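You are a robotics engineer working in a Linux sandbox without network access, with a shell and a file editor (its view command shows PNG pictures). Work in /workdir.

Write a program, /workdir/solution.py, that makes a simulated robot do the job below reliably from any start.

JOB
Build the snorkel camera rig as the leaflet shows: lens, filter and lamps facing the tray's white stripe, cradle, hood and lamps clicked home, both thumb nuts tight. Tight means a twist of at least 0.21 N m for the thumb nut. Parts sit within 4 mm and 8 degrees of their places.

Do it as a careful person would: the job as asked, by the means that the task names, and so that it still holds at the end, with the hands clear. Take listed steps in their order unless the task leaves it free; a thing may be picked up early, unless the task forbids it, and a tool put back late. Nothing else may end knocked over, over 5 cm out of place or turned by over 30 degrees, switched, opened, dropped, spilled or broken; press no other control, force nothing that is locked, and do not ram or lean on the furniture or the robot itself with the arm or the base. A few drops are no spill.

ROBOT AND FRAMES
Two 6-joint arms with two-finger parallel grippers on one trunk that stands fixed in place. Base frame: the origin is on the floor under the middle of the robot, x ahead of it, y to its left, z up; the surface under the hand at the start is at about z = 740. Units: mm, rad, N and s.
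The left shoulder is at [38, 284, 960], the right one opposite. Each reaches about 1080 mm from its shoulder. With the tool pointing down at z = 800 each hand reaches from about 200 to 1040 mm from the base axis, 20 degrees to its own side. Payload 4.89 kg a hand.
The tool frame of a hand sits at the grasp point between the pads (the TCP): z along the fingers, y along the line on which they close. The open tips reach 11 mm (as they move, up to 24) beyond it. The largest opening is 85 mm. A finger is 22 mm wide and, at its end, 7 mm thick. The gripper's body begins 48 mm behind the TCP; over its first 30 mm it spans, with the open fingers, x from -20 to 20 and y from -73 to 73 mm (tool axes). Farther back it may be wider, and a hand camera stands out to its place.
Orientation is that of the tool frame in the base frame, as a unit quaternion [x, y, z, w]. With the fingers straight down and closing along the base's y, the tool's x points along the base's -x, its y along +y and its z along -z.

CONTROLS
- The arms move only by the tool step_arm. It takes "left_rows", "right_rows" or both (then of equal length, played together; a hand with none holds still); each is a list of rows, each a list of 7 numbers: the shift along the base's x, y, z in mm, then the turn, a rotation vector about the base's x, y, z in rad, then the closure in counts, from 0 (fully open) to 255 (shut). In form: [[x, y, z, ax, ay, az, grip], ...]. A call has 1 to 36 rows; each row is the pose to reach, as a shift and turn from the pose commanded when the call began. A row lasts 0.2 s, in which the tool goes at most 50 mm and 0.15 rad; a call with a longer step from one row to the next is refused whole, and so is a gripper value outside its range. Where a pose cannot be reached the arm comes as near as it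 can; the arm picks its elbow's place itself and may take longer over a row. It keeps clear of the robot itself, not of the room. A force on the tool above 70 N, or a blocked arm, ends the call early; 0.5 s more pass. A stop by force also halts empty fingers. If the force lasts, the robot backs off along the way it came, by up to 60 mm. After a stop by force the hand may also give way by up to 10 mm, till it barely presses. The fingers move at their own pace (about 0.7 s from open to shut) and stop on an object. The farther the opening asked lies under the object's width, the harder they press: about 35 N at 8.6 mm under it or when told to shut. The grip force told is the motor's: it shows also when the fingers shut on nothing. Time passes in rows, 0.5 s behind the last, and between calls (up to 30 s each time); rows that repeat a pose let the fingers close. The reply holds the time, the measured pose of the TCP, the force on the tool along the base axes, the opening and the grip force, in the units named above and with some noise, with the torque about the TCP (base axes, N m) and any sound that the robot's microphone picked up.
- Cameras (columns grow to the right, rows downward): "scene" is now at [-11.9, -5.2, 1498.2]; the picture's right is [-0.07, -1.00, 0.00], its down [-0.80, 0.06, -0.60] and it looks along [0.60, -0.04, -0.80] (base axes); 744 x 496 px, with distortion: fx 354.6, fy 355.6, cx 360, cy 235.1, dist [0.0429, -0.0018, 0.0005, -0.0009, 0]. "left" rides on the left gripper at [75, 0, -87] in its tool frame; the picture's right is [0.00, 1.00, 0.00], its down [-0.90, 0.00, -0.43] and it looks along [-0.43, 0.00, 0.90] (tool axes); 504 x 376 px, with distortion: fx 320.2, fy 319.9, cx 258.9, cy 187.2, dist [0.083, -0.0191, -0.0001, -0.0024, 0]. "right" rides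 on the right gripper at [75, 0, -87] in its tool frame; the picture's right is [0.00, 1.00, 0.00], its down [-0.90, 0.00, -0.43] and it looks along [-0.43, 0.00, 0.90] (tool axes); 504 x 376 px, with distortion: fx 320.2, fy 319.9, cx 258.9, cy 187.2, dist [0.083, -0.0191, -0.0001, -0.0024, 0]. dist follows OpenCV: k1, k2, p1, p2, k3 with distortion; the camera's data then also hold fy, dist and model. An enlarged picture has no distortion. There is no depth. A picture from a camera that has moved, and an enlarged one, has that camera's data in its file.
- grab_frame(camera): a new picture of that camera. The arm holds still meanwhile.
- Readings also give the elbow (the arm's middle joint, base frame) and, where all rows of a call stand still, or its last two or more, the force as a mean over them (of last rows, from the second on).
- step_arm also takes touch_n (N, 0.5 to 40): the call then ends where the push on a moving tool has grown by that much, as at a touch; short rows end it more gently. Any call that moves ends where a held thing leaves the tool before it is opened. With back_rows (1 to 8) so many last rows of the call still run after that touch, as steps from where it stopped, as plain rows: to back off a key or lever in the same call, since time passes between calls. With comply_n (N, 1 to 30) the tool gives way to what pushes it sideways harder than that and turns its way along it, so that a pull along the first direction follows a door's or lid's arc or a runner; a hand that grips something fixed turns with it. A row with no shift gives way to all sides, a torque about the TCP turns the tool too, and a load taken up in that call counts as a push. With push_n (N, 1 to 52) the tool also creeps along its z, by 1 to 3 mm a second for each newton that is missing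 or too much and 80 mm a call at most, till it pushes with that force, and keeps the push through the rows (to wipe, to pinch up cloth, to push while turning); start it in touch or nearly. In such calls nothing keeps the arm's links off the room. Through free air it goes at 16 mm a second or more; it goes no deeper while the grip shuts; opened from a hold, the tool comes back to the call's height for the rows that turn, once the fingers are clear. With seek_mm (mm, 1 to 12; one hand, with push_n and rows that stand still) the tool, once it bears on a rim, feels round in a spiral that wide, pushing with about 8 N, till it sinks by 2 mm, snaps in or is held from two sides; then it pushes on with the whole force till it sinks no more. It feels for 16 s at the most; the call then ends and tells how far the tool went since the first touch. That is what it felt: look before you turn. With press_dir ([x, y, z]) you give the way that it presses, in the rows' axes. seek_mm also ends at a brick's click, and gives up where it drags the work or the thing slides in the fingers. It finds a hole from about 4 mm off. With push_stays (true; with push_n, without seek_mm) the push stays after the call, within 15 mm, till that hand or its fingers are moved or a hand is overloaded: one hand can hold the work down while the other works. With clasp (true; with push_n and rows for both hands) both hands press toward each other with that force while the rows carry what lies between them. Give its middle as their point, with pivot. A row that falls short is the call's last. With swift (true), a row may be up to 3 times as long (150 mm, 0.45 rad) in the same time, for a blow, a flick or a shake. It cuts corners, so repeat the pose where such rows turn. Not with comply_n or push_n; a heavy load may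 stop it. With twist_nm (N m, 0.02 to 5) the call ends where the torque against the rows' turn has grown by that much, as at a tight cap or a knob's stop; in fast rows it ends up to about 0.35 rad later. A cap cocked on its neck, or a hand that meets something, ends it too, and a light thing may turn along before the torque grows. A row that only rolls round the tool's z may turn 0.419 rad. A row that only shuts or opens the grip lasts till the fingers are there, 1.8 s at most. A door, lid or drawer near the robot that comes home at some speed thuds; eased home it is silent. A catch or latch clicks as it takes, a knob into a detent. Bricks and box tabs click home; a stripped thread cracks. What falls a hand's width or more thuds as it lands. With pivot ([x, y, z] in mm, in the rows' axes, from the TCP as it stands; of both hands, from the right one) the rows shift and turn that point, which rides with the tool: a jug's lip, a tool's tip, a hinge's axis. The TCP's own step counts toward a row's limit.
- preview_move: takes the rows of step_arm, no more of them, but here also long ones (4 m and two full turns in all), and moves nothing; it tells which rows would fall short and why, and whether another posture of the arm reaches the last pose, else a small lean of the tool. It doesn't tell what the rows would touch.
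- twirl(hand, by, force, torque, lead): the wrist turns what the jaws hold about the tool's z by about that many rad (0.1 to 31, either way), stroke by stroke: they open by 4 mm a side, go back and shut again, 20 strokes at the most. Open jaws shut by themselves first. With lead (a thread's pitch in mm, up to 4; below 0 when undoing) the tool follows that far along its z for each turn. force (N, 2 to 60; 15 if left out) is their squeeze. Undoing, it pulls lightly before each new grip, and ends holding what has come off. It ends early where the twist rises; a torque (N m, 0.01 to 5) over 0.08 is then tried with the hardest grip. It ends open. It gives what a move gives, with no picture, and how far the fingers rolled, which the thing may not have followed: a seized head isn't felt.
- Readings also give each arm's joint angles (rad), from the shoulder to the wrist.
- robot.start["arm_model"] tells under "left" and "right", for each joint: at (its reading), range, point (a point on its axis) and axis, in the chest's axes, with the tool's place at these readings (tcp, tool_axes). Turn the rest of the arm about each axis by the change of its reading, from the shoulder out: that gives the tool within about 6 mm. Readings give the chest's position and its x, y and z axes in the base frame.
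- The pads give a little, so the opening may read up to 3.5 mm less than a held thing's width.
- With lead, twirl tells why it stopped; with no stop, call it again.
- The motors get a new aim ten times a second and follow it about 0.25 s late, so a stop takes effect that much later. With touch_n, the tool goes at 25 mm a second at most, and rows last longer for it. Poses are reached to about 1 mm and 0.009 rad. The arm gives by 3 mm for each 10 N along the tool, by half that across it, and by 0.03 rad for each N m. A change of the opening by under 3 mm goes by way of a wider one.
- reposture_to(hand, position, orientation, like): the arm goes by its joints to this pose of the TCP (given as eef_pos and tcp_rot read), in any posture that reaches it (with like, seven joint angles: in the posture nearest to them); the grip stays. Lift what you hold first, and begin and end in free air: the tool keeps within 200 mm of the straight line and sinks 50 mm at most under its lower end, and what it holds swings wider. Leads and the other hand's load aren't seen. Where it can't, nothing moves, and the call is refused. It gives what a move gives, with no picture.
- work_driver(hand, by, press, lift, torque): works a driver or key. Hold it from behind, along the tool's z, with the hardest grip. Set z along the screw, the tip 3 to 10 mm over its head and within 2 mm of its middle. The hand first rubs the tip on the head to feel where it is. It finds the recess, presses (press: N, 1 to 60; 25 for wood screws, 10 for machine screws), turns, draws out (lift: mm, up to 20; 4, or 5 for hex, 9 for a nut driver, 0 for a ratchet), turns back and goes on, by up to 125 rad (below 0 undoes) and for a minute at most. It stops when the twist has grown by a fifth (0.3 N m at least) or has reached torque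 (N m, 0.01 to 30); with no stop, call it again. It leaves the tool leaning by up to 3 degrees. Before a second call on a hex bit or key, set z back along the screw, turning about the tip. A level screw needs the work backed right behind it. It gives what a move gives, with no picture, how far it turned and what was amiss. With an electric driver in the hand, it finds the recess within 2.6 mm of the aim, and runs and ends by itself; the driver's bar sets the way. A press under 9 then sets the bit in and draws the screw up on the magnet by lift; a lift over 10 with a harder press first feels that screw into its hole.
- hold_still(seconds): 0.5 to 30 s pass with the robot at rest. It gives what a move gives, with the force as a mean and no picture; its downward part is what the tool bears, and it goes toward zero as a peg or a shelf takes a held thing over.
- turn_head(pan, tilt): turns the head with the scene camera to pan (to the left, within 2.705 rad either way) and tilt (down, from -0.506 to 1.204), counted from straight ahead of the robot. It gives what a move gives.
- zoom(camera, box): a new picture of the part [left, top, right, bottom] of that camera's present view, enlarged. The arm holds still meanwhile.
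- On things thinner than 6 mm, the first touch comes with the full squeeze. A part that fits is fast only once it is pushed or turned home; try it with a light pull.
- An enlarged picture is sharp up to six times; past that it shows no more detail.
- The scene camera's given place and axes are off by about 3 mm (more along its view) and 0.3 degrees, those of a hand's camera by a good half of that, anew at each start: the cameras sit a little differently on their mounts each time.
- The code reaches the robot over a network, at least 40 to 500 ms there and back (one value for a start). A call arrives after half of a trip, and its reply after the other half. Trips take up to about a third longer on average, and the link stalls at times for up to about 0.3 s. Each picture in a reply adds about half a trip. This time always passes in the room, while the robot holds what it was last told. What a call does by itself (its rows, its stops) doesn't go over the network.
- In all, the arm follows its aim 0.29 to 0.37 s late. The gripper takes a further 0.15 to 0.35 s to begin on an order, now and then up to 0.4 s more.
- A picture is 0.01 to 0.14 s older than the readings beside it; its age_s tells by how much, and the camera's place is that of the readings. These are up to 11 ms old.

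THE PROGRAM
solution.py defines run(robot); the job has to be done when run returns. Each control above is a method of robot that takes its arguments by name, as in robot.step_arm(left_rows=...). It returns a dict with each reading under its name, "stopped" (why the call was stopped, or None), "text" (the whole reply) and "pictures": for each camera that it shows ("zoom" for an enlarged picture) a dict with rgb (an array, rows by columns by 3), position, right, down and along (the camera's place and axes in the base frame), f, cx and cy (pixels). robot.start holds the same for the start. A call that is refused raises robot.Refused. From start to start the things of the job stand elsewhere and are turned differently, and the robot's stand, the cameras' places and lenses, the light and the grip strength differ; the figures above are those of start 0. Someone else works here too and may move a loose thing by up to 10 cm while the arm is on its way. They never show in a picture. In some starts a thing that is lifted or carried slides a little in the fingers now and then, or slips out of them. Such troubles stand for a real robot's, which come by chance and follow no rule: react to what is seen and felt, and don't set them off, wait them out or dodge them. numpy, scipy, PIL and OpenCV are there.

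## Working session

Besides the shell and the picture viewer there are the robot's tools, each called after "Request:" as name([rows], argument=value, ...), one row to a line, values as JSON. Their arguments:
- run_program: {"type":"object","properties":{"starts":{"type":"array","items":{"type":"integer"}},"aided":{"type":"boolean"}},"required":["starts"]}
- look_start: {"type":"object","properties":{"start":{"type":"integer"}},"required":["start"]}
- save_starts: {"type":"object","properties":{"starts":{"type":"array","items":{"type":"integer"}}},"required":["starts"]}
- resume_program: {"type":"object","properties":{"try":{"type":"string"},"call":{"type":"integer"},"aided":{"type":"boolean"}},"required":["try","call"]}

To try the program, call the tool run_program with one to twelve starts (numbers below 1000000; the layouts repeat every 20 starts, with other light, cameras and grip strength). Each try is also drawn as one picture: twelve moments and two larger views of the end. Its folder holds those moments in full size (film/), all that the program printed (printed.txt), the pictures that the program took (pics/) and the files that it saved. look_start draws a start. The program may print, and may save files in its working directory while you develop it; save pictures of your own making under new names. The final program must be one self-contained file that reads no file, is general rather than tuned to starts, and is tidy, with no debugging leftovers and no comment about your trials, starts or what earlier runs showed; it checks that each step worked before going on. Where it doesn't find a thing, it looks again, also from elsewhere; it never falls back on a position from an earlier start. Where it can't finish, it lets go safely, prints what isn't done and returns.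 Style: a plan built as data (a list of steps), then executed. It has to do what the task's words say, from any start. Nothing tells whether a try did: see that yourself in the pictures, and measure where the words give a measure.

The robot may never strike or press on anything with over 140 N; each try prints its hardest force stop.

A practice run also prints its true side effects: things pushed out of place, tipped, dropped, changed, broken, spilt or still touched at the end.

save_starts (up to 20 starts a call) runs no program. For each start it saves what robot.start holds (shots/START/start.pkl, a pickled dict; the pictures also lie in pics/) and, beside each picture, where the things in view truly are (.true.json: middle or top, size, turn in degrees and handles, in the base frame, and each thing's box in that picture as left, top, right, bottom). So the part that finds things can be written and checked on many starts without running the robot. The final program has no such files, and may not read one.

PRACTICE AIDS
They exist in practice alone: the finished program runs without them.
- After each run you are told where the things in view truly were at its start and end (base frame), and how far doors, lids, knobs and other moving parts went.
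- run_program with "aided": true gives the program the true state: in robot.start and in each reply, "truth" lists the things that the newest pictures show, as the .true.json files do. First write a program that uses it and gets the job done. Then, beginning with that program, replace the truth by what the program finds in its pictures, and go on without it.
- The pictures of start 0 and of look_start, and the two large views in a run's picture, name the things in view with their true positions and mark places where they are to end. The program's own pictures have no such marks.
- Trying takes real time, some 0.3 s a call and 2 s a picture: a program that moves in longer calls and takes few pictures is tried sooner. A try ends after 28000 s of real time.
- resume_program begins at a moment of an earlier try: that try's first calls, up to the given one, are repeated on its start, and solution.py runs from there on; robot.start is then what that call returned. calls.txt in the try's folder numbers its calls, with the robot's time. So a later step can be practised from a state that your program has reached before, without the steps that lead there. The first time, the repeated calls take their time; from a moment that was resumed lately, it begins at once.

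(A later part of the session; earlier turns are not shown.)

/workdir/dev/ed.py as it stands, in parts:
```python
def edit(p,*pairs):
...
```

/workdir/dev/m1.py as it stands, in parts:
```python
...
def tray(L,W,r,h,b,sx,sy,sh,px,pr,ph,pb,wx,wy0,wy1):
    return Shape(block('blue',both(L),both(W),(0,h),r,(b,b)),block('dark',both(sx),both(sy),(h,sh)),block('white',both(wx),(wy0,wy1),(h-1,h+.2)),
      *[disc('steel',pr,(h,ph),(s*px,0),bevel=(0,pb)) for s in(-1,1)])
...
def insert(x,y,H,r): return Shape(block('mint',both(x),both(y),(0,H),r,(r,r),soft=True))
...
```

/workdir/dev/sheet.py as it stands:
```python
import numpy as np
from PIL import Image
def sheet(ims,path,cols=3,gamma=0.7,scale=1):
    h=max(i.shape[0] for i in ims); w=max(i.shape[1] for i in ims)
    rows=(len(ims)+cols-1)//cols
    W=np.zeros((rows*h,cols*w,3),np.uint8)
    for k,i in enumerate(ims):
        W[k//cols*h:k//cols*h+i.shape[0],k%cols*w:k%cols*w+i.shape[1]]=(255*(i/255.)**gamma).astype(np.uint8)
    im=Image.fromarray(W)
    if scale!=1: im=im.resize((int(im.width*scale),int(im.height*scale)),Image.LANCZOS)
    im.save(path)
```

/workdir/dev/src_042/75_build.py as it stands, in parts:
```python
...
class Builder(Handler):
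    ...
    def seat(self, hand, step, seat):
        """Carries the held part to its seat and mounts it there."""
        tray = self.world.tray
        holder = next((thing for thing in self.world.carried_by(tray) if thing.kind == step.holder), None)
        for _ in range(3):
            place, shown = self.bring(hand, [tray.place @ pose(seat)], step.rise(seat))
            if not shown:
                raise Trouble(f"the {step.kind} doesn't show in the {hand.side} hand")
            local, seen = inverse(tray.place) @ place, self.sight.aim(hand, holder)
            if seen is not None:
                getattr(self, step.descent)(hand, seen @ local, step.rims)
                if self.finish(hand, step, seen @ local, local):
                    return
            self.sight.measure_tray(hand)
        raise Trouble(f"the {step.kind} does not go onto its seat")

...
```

View /workdir/pics/last.png

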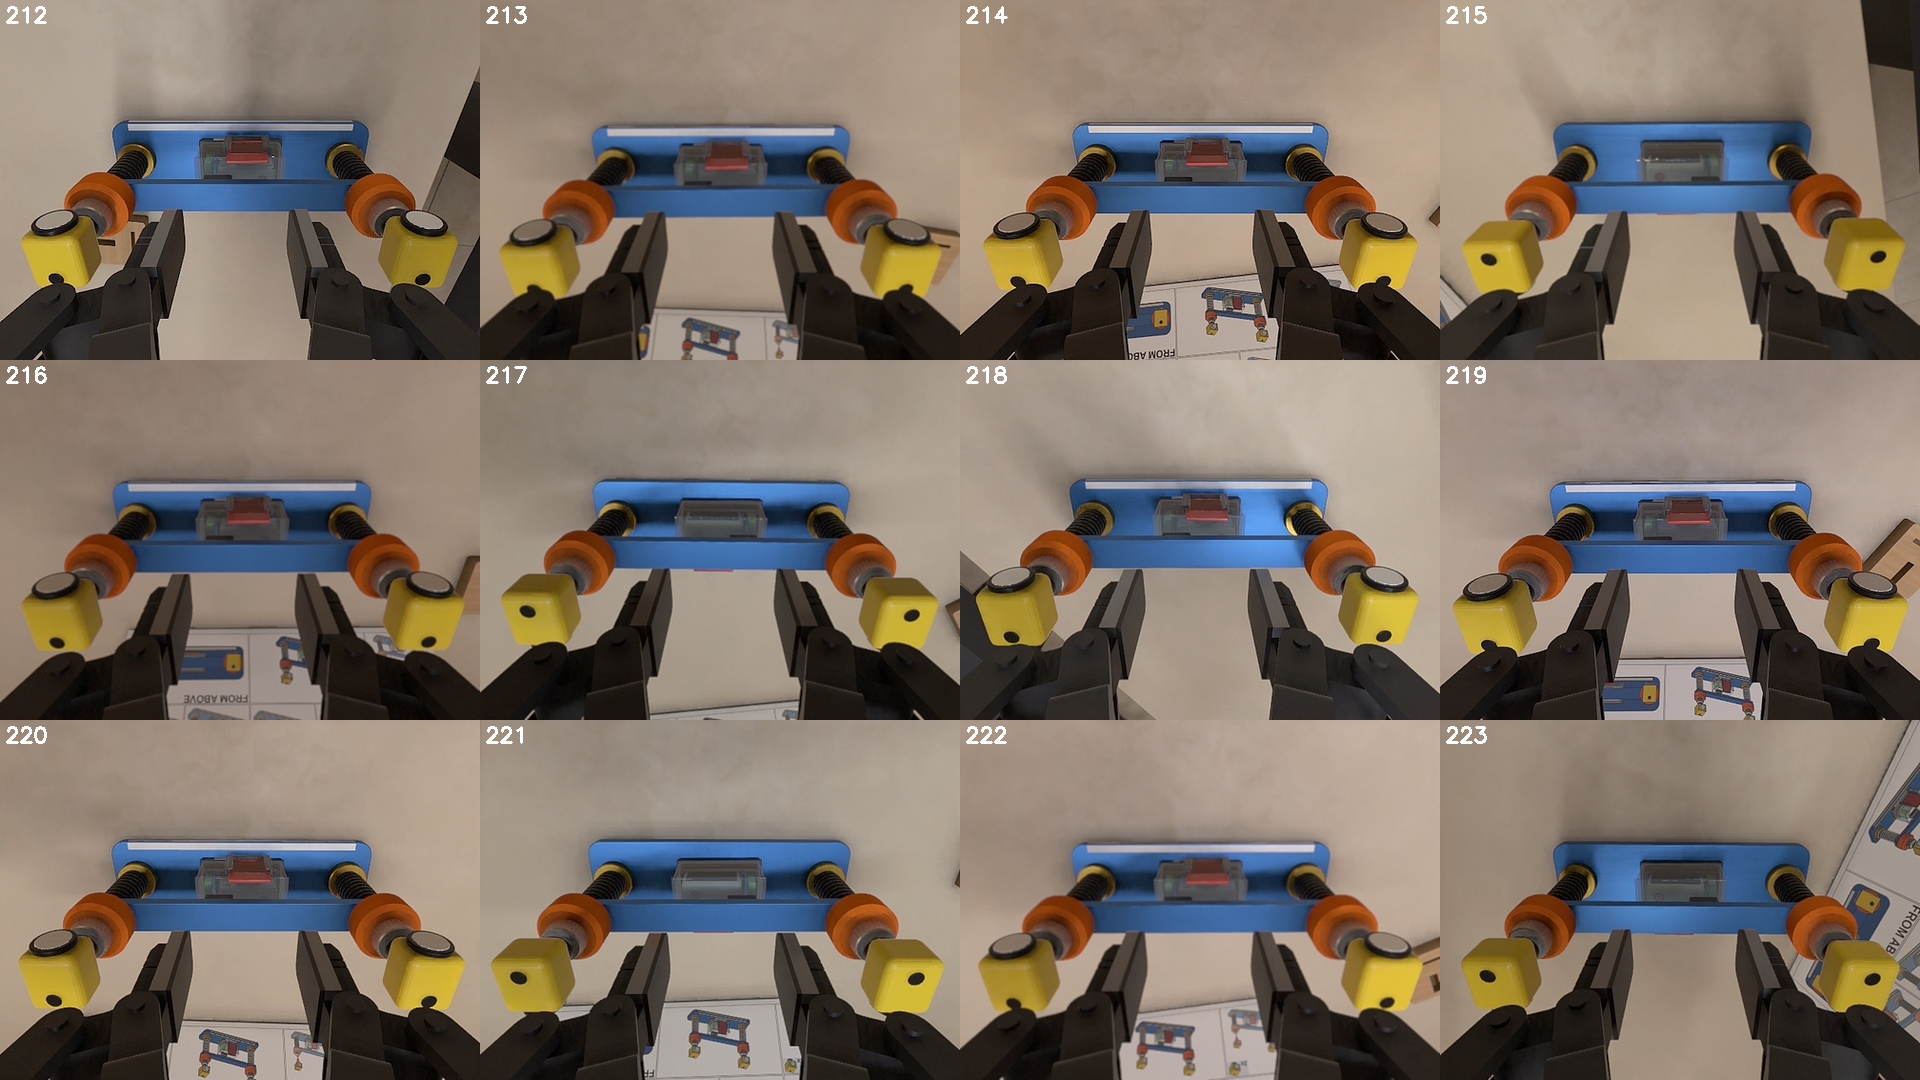

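View /workdir/runs/042_start216/film.png

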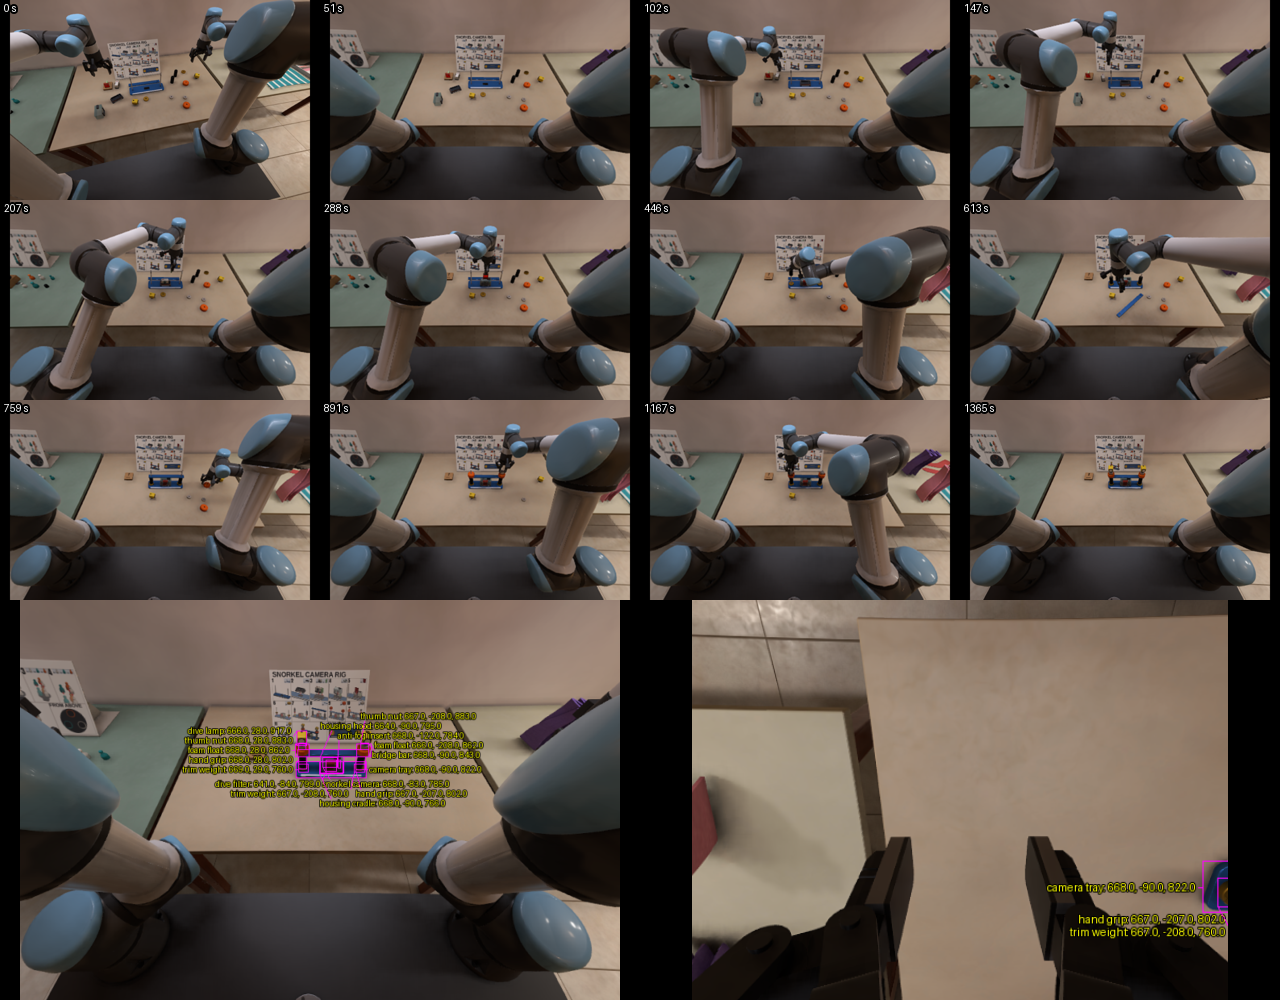

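```bash
cd /workdir && awk '$2>500 && $2<760 {printf "%s:%.0f:%s ", $1,$2,substr($4,1,1)}' runs/042_start216/calls.txt; echo; ls runs/042_start216/pics | grep png | tr '\n' ' '; cat dev/ps.py
```

```text
276:501:s 277:504:s 278:504:z 279:506:s 280:507:s 281:508:s 282:510:s 283:511:s 284:513:s 285:513:z 286:514:z 287:515:s 288:516:s 289:518:s 290:520:s 291:521:s 292:523:s 293:535:s 294:538:s 295:539:s 296:541:s 297:543:s 298:543:z 299:547:s 300:552:s 301:553:s 302:553:z 303:555:s 304:558:s 305:558:z 306:560:s 307:561:s 308:562:s 309:564:s 310:565:s 311:567:s 312:567:z 313:567:z 314:570:s 315:570:z 316:574:s 317:574:z 318:574:z 319:578:s 320:578:z 321:581:s 322:581:z 323:582:z 324:585:s 325:585:z 326:588:s 327:588:z 328:589:s 329:594:s 330:595:s 331:597:s 332:601:s 333:602:t 334:602:z 335:602:z 336:602:z 337:603:z 338:610:s 339:610:z 340:613:s 341:613:z 342:616:s 343:616:z 344:620:s 345:620:z 346:628:s 347:632:s 348:632:z 349:634:s 350:637:s 351:637:z 352:638:s 353:640:s 354:642:s 355:643:s 356:645:s 357:646:s 358:650:s 359:651:t 360:651:z 361:652:z 362:652:z 363:652:z 364:659:s 365:659:z 366:662:s 367:662:z 368:666:s 369:666:z 370:669:s 371:669:z 372:677:s 373:681:s 374:681:z 375:683:s 376:686:s 377:686:z 378:688:s 379:688:s 380:690:s 381:692:s 382:694:s 383:696:s 384:696:z 385:696:z 386:697:s 387:699:s 388:701:s 389:709:s 390:710:s 391:712:s 392:713:s 393:721:s 394:729:s 395:731:s 396:732:s 397:733:s 398:736:s 399:737:s 400:738:s 401:742:s 402:742:z 403:748:s 404:750:s 405:753:s 406:753:z 407:754:s 408:758:s 409:758:z 410:759:s 
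000_left.png 000_right.png 000_scene.png 005_zoom.png 006_zoom.png 007_zoom.png 008_zoom.png 011_zoom.png 013_zoom.png 016_zoom.png 017_zoom.png 021_zoom.png 024_zoom.png 026_zoom.png 027_zoom.png 031_zoom.png 034_zoom.png 037_zoom.png 047_zoom.png 048_zoom.png 060_zoom.png 064_zoom.png 068_zoom.png 072_zoom.png 084_zoom.png 085_zoom.png 086_zoom.png 087_zoom.png 090_zoom.png 094_zoom.png 096_zoom.png 099_zoom.png 103_zoom.png 105_zoom.png 108_zoom.png 118_zoom.png 119_zoom.png 128_zoom.png 130_zoom.png 134_zoom.png 143_zoom.png 144_zoom.png 153_zoom.png 155_zoom.png 158_zoom.png 161_zoom.png 170_zoom.png 171_zoom.png 183_zoom.png 185_zoom.png 189_zoom.png 198_zoom.png 199_zoom.png 212_zoom.png 215_zoom.png 219_zoom.png 226_zoom.png 227_zoom.png 239_zoom.png 243_zoom.png 246_zoom.png 254_zoom.png 255_zoom.png 269_zoom.png 272_zoom.png 275_zoom.png 283_zoom.png 284_zoom.png 298_zoom.png 300_zoom.png 301_zoom.png 315_zoom.png 317_zoom.png 320_zoom.png 327_zoom.png 328_zoom.png 341_zoom.png 346_zoom.png 349_zoom.png 356_zoom.png 357_zoom.png 359_zoom.png 361_zoom.png 362_zoom.png 364_zoom.png 367_zoom.png 368_zoom.png 370_zoom.png 372_zoom.png 379_zoom.png 380_zoom.png 381_zoom.png 382_zoom.png 384_zoom.png 387_zoom.png 389_zoom.png 391_zoom.png 394_zoom.png 397_zoom.png 407_zoom.png 408_zoom.png 409_zoom.png 410_zoom.png 412_zoom.png 414_zoom.png 416_zoom.png 418_zoom.png 422_zoom.png 425_zoom.png 432_zoom.png 433_zoom.png 451_zoom.png 455_zoom.png 458_zoom.png 466_zoom.png 467_zoom.png 480_zoom.png 482_zoom.png 485_zoom.png 489_zoom.png 490_zoom.png 491_zoom.png 492_zoom.png 494_zoom.png 496_zoom.png 499_zoom.png 506_zoom.png 507_zoom.png 517_zoom.png 519_zoom.png 522_zoom.png 529_zoom.png 530_zoom.png 549_zoom.png 551_zoom.png 554_zoom.png 561_zoom.png 562_zoom.png 578_zoom.png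 580_zoom.png 583_zoom.png 586_zoom.png 590_zoom.png 597_zoom.png 598_zoom.png 607_zoom.png 610_zoom.png 613_zoom.png 621_zoom.png 622_zoom.png 631_zoom.png """sheet of a try's own pictures: ps.py RUN n n ..."""
import sys,numpy as np,cv2; sys.path.insert(0,'dev')
import sheet
from PIL import Image
ims=[]
for n in sys.argv[2:]:
    im=np.array(Image.open('runs/%s/pics/%03d_zoom.png'%(sys.argv[1],int(n))).convert('RGB').resize((480,360),Image.LANCZOS)); cv2.putText(im,n,(5,22),0,.7,(255,255,255),2); ims.append(im)
sheet.sheet(ims,'pics/q5.png',3,.75)
```

```bash
cd /workdir && python dev/ps.py 042_start216 356 357 359 361 362 364 367 368 370
```

```text
(no output)
```

View /workdir/pics/q5.png

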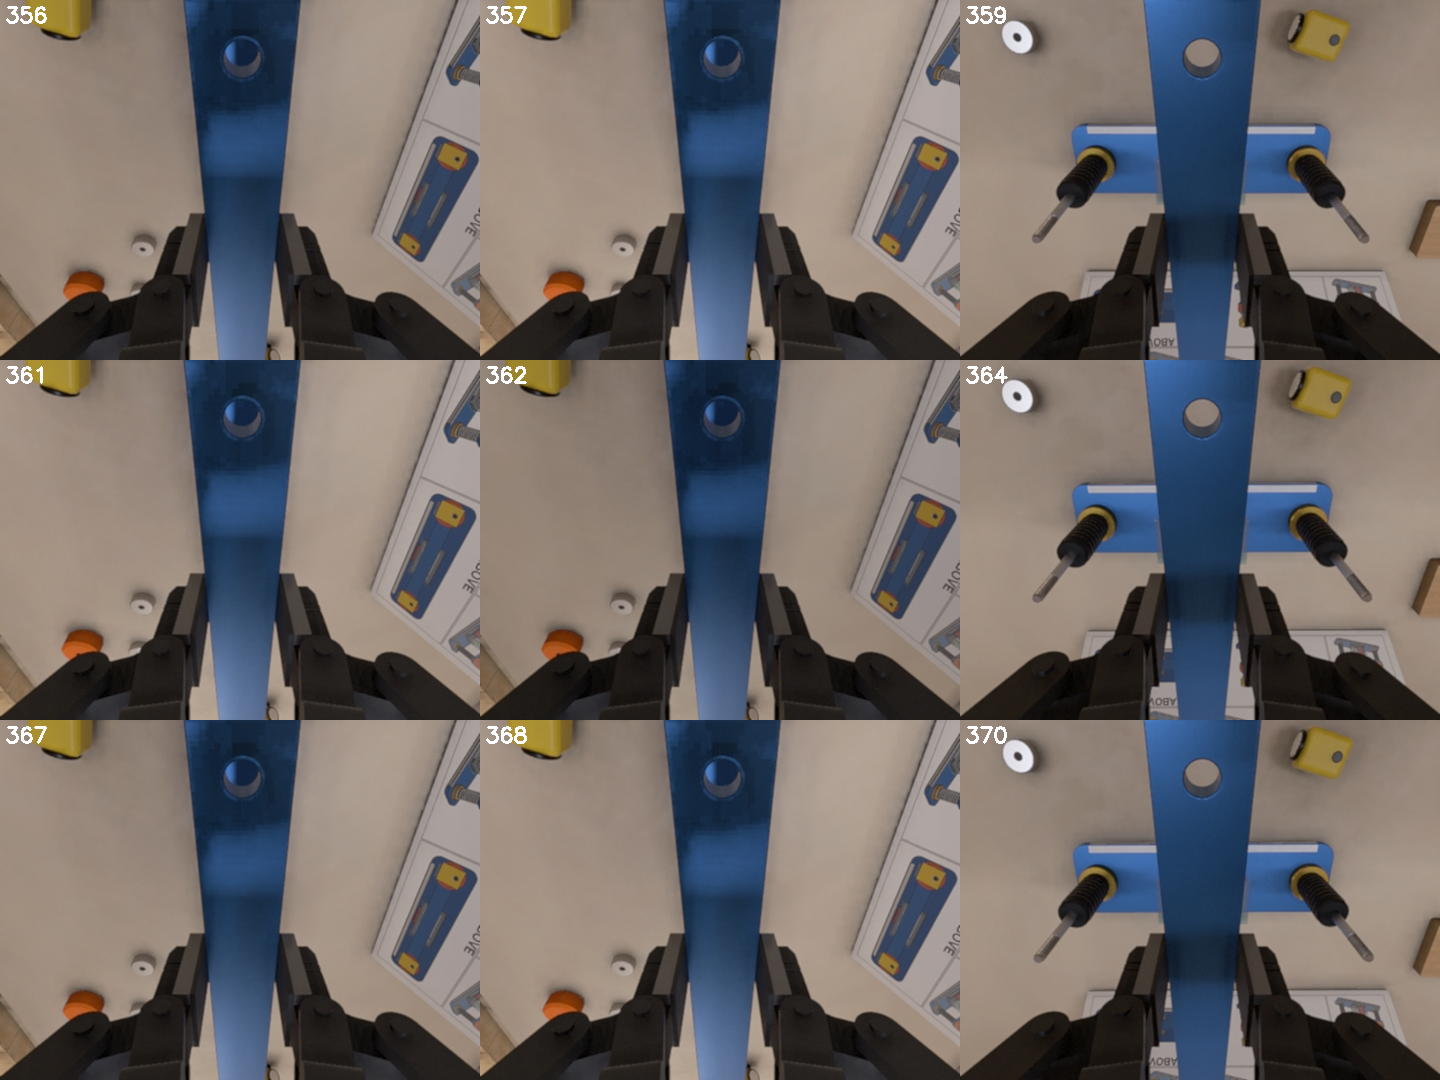

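```bash
cd /workdir && python dev/ps.py 042_start216 346 349 357 422 425 433; sed -n 25,58p src/41_grasps.py; grep -h "^> pick bar" runs/040*/log.txt runs/035*/log.txt runs/033*/log.txt | sed 's/\[.*\]//' | awk '{print $4,$6,$8}' | tr '\n' ';'; for f in runs/040*/log.txt runs/035*/log.txt; do awk '/^> seat .* bar/{f=1} f&&/look aim/{getline; print $(NF-2); f=0}' $f; done | tr '\n' ' '
```

```text
        return self.width + 8 if self.seats else self.opening + 2


def pinch(width, floor, yaws, tilts, at=(0, 0), play=3, cost=0.0, seats=True):
    """Grasps with the pads' lowest corner at the height `floor`; yaws and tilts in degrees, the best tilt first."""
    grasps = []
    for yaw, tilt in itertools.product(np.radians(yaws), np.radians(tilts)):
        side = 1 if tilt <= 0 else -1
        T = tool_pose((0, 0, 0), yaw, tilt)
        corner = (*at, floor) - pose(turn=yaw * Z)[:3, 0] * side * 11 * np.cos(tilt) * (1 - abs(tilt) / (np.pi / 4))
        T = shifted(T, corner - apply(T, (11 * side, 0, fingertip(width))))
        grasps.append(Grasp(T, width, play, cost + 2.5 * abs(tilt - np.radians(tilts[0])), seats))
    return grasps


ACROSS_X, ACROSS_Y, TILTS = (90, -90), (0, 180), (0, 15, -15, 30, -30, -39)
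GRASPS = {
    "cradle": pinch(39.6, 11.5, ACROSS_Y, TILTS),
    "camera": pinch(58.4, 20, ACROSS_X, TILTS) + pinch(30.1, 20, ACROSS_Y, TILTS, (0, 0.55), cost=1, seats=False),
    "insert": pinch(31.2, 24, ACROSS_Y, TILTS, (3, 0)),
    "hood": pinch(47.4, 28, ACROSS_Y, (0, 10, -10), (RAIL_X, 0))
    + pinch(54.8, 20, ACROSS_Y, (-30, -20), (RAIL_X, -3.6), cost=1, seats=False),
    "filter": pinch(3, 46.5, ACROSS_Y, TILTS, play=7),
    "weight": pinch(42, 1.5, (0,), (-39,)) + pinch(42, 1.5, (0,), (0, -20), seats=False),
    "grip": pinch(29, 46, (0,), (-39,)) + pinch(29, 46, (0,), (0, -20), seats=False),
    "bar": pinch(28, 1.5, (180,), (0, 12, -12), (50, 0)) + pinch(28, 1.5, (180,), (0, 12, -12), (75, 0), cost=1)
    + pinch(28, 1.5, (0,), (0, -20, -35), cost=1, seats=False),
    "float": pinch(52, 8, (0,), (0, -20, -39)),
    "nut": pinch(30, 1.5, (0,), (0,)) + pinch(30, 1.5, (0,), (-20, -39), cost=1, seats=False),
    "lamp": pinch(35.6, 24, ACROSS_X, TILTS) + pinch(46, 20, ACROSS_Y, TILTS, (0, -2), cost=1, seats=False),
}


def makeshift_grasps(kind, place):
left 0 1.3;left 0 1.3;left 0 1.2;right 0 1.2;right 0 1.2;right 0 1.1;left 0 1.2;left 0 1.4;left 0 1.1;left 0 1.2;right 0 1.0;left 0 1.5;left 0 1.3;left 0 1.2;left 0 1.5;right 0 1.2;right 0 1.2;right 0 1.1;right 0 1.1;right 0 1.3;right 0 1.1;left 0 1.3;left -12 3.3;left 0 1.2;left 0 1.1;left 0 1.5;left 0 1.1;left 0 2.2;right 0 1.1;right 0 1.3;left 0 1.3;left 0 1.2;left 0 1.1;left 0 1.4;left 0 1.1;right 0 1.1;left 0 1.2;0.76 0.67 0.74 0.76 0.68 0.63 0.63 0.61 0.73 0.73 0.76 0.65 0.78 0.73 0.66 0.83 0.62 0.67 0.77 0.68 0.78 0.67 0.00 0.66 
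```

View /workdir/pics/q5.png

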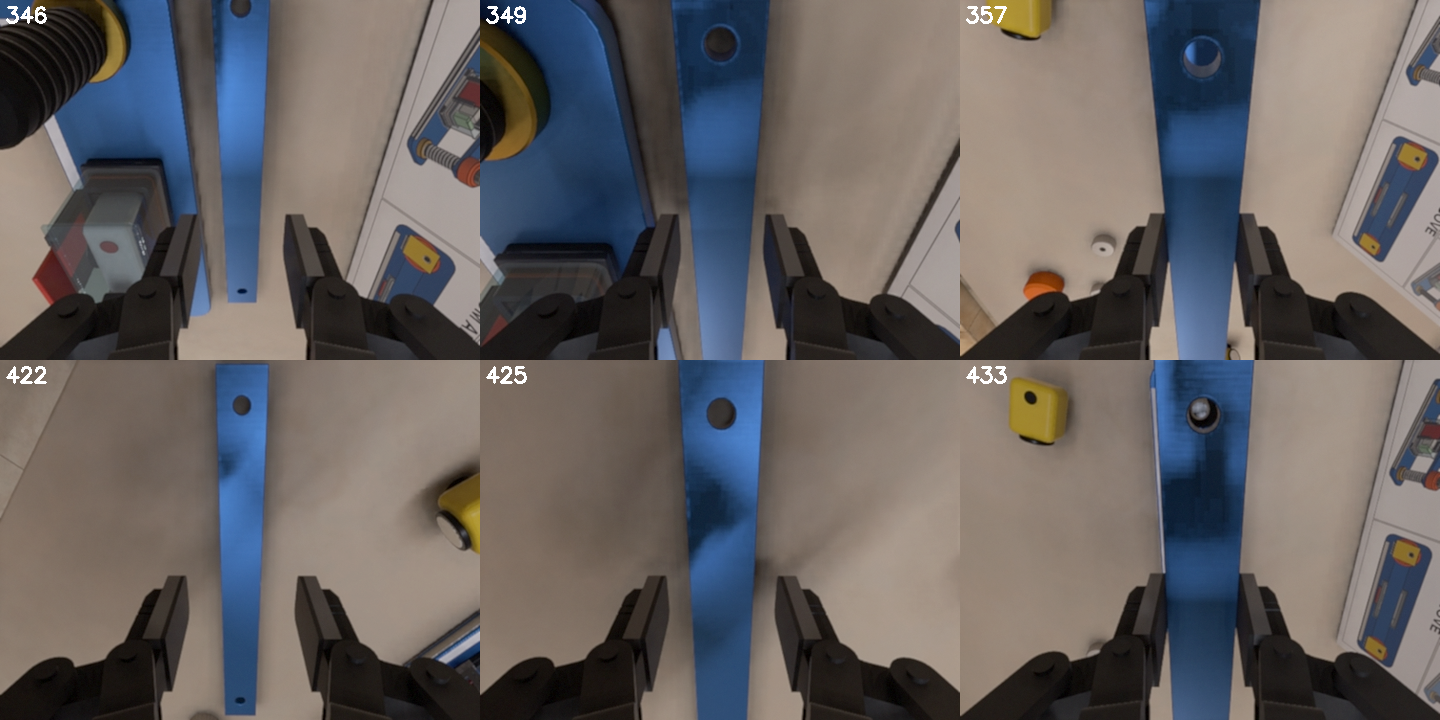

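```bash
cd /workdir && export OMP_NUM_THREADS=1 OPENBLAS_NUM_THREADS=1 && python - <<'E'
import sys; sys.path.insert(0,'dev')
from ed import edit
edit('src/75_build.py',('''        for _ in range(3):
            place, shown''','''        for attempt in range(3):
            place, shown'''),
('''            if seen is not None:
                getattr''','''            if seen is None and attempt:    # the held part hides the tray, which has only just been found anew
                seen = tray.place
            if seen is not None:
                getattr'''))
E
python dev/build.py dev/extra.py
```

```text
2256 lines
```

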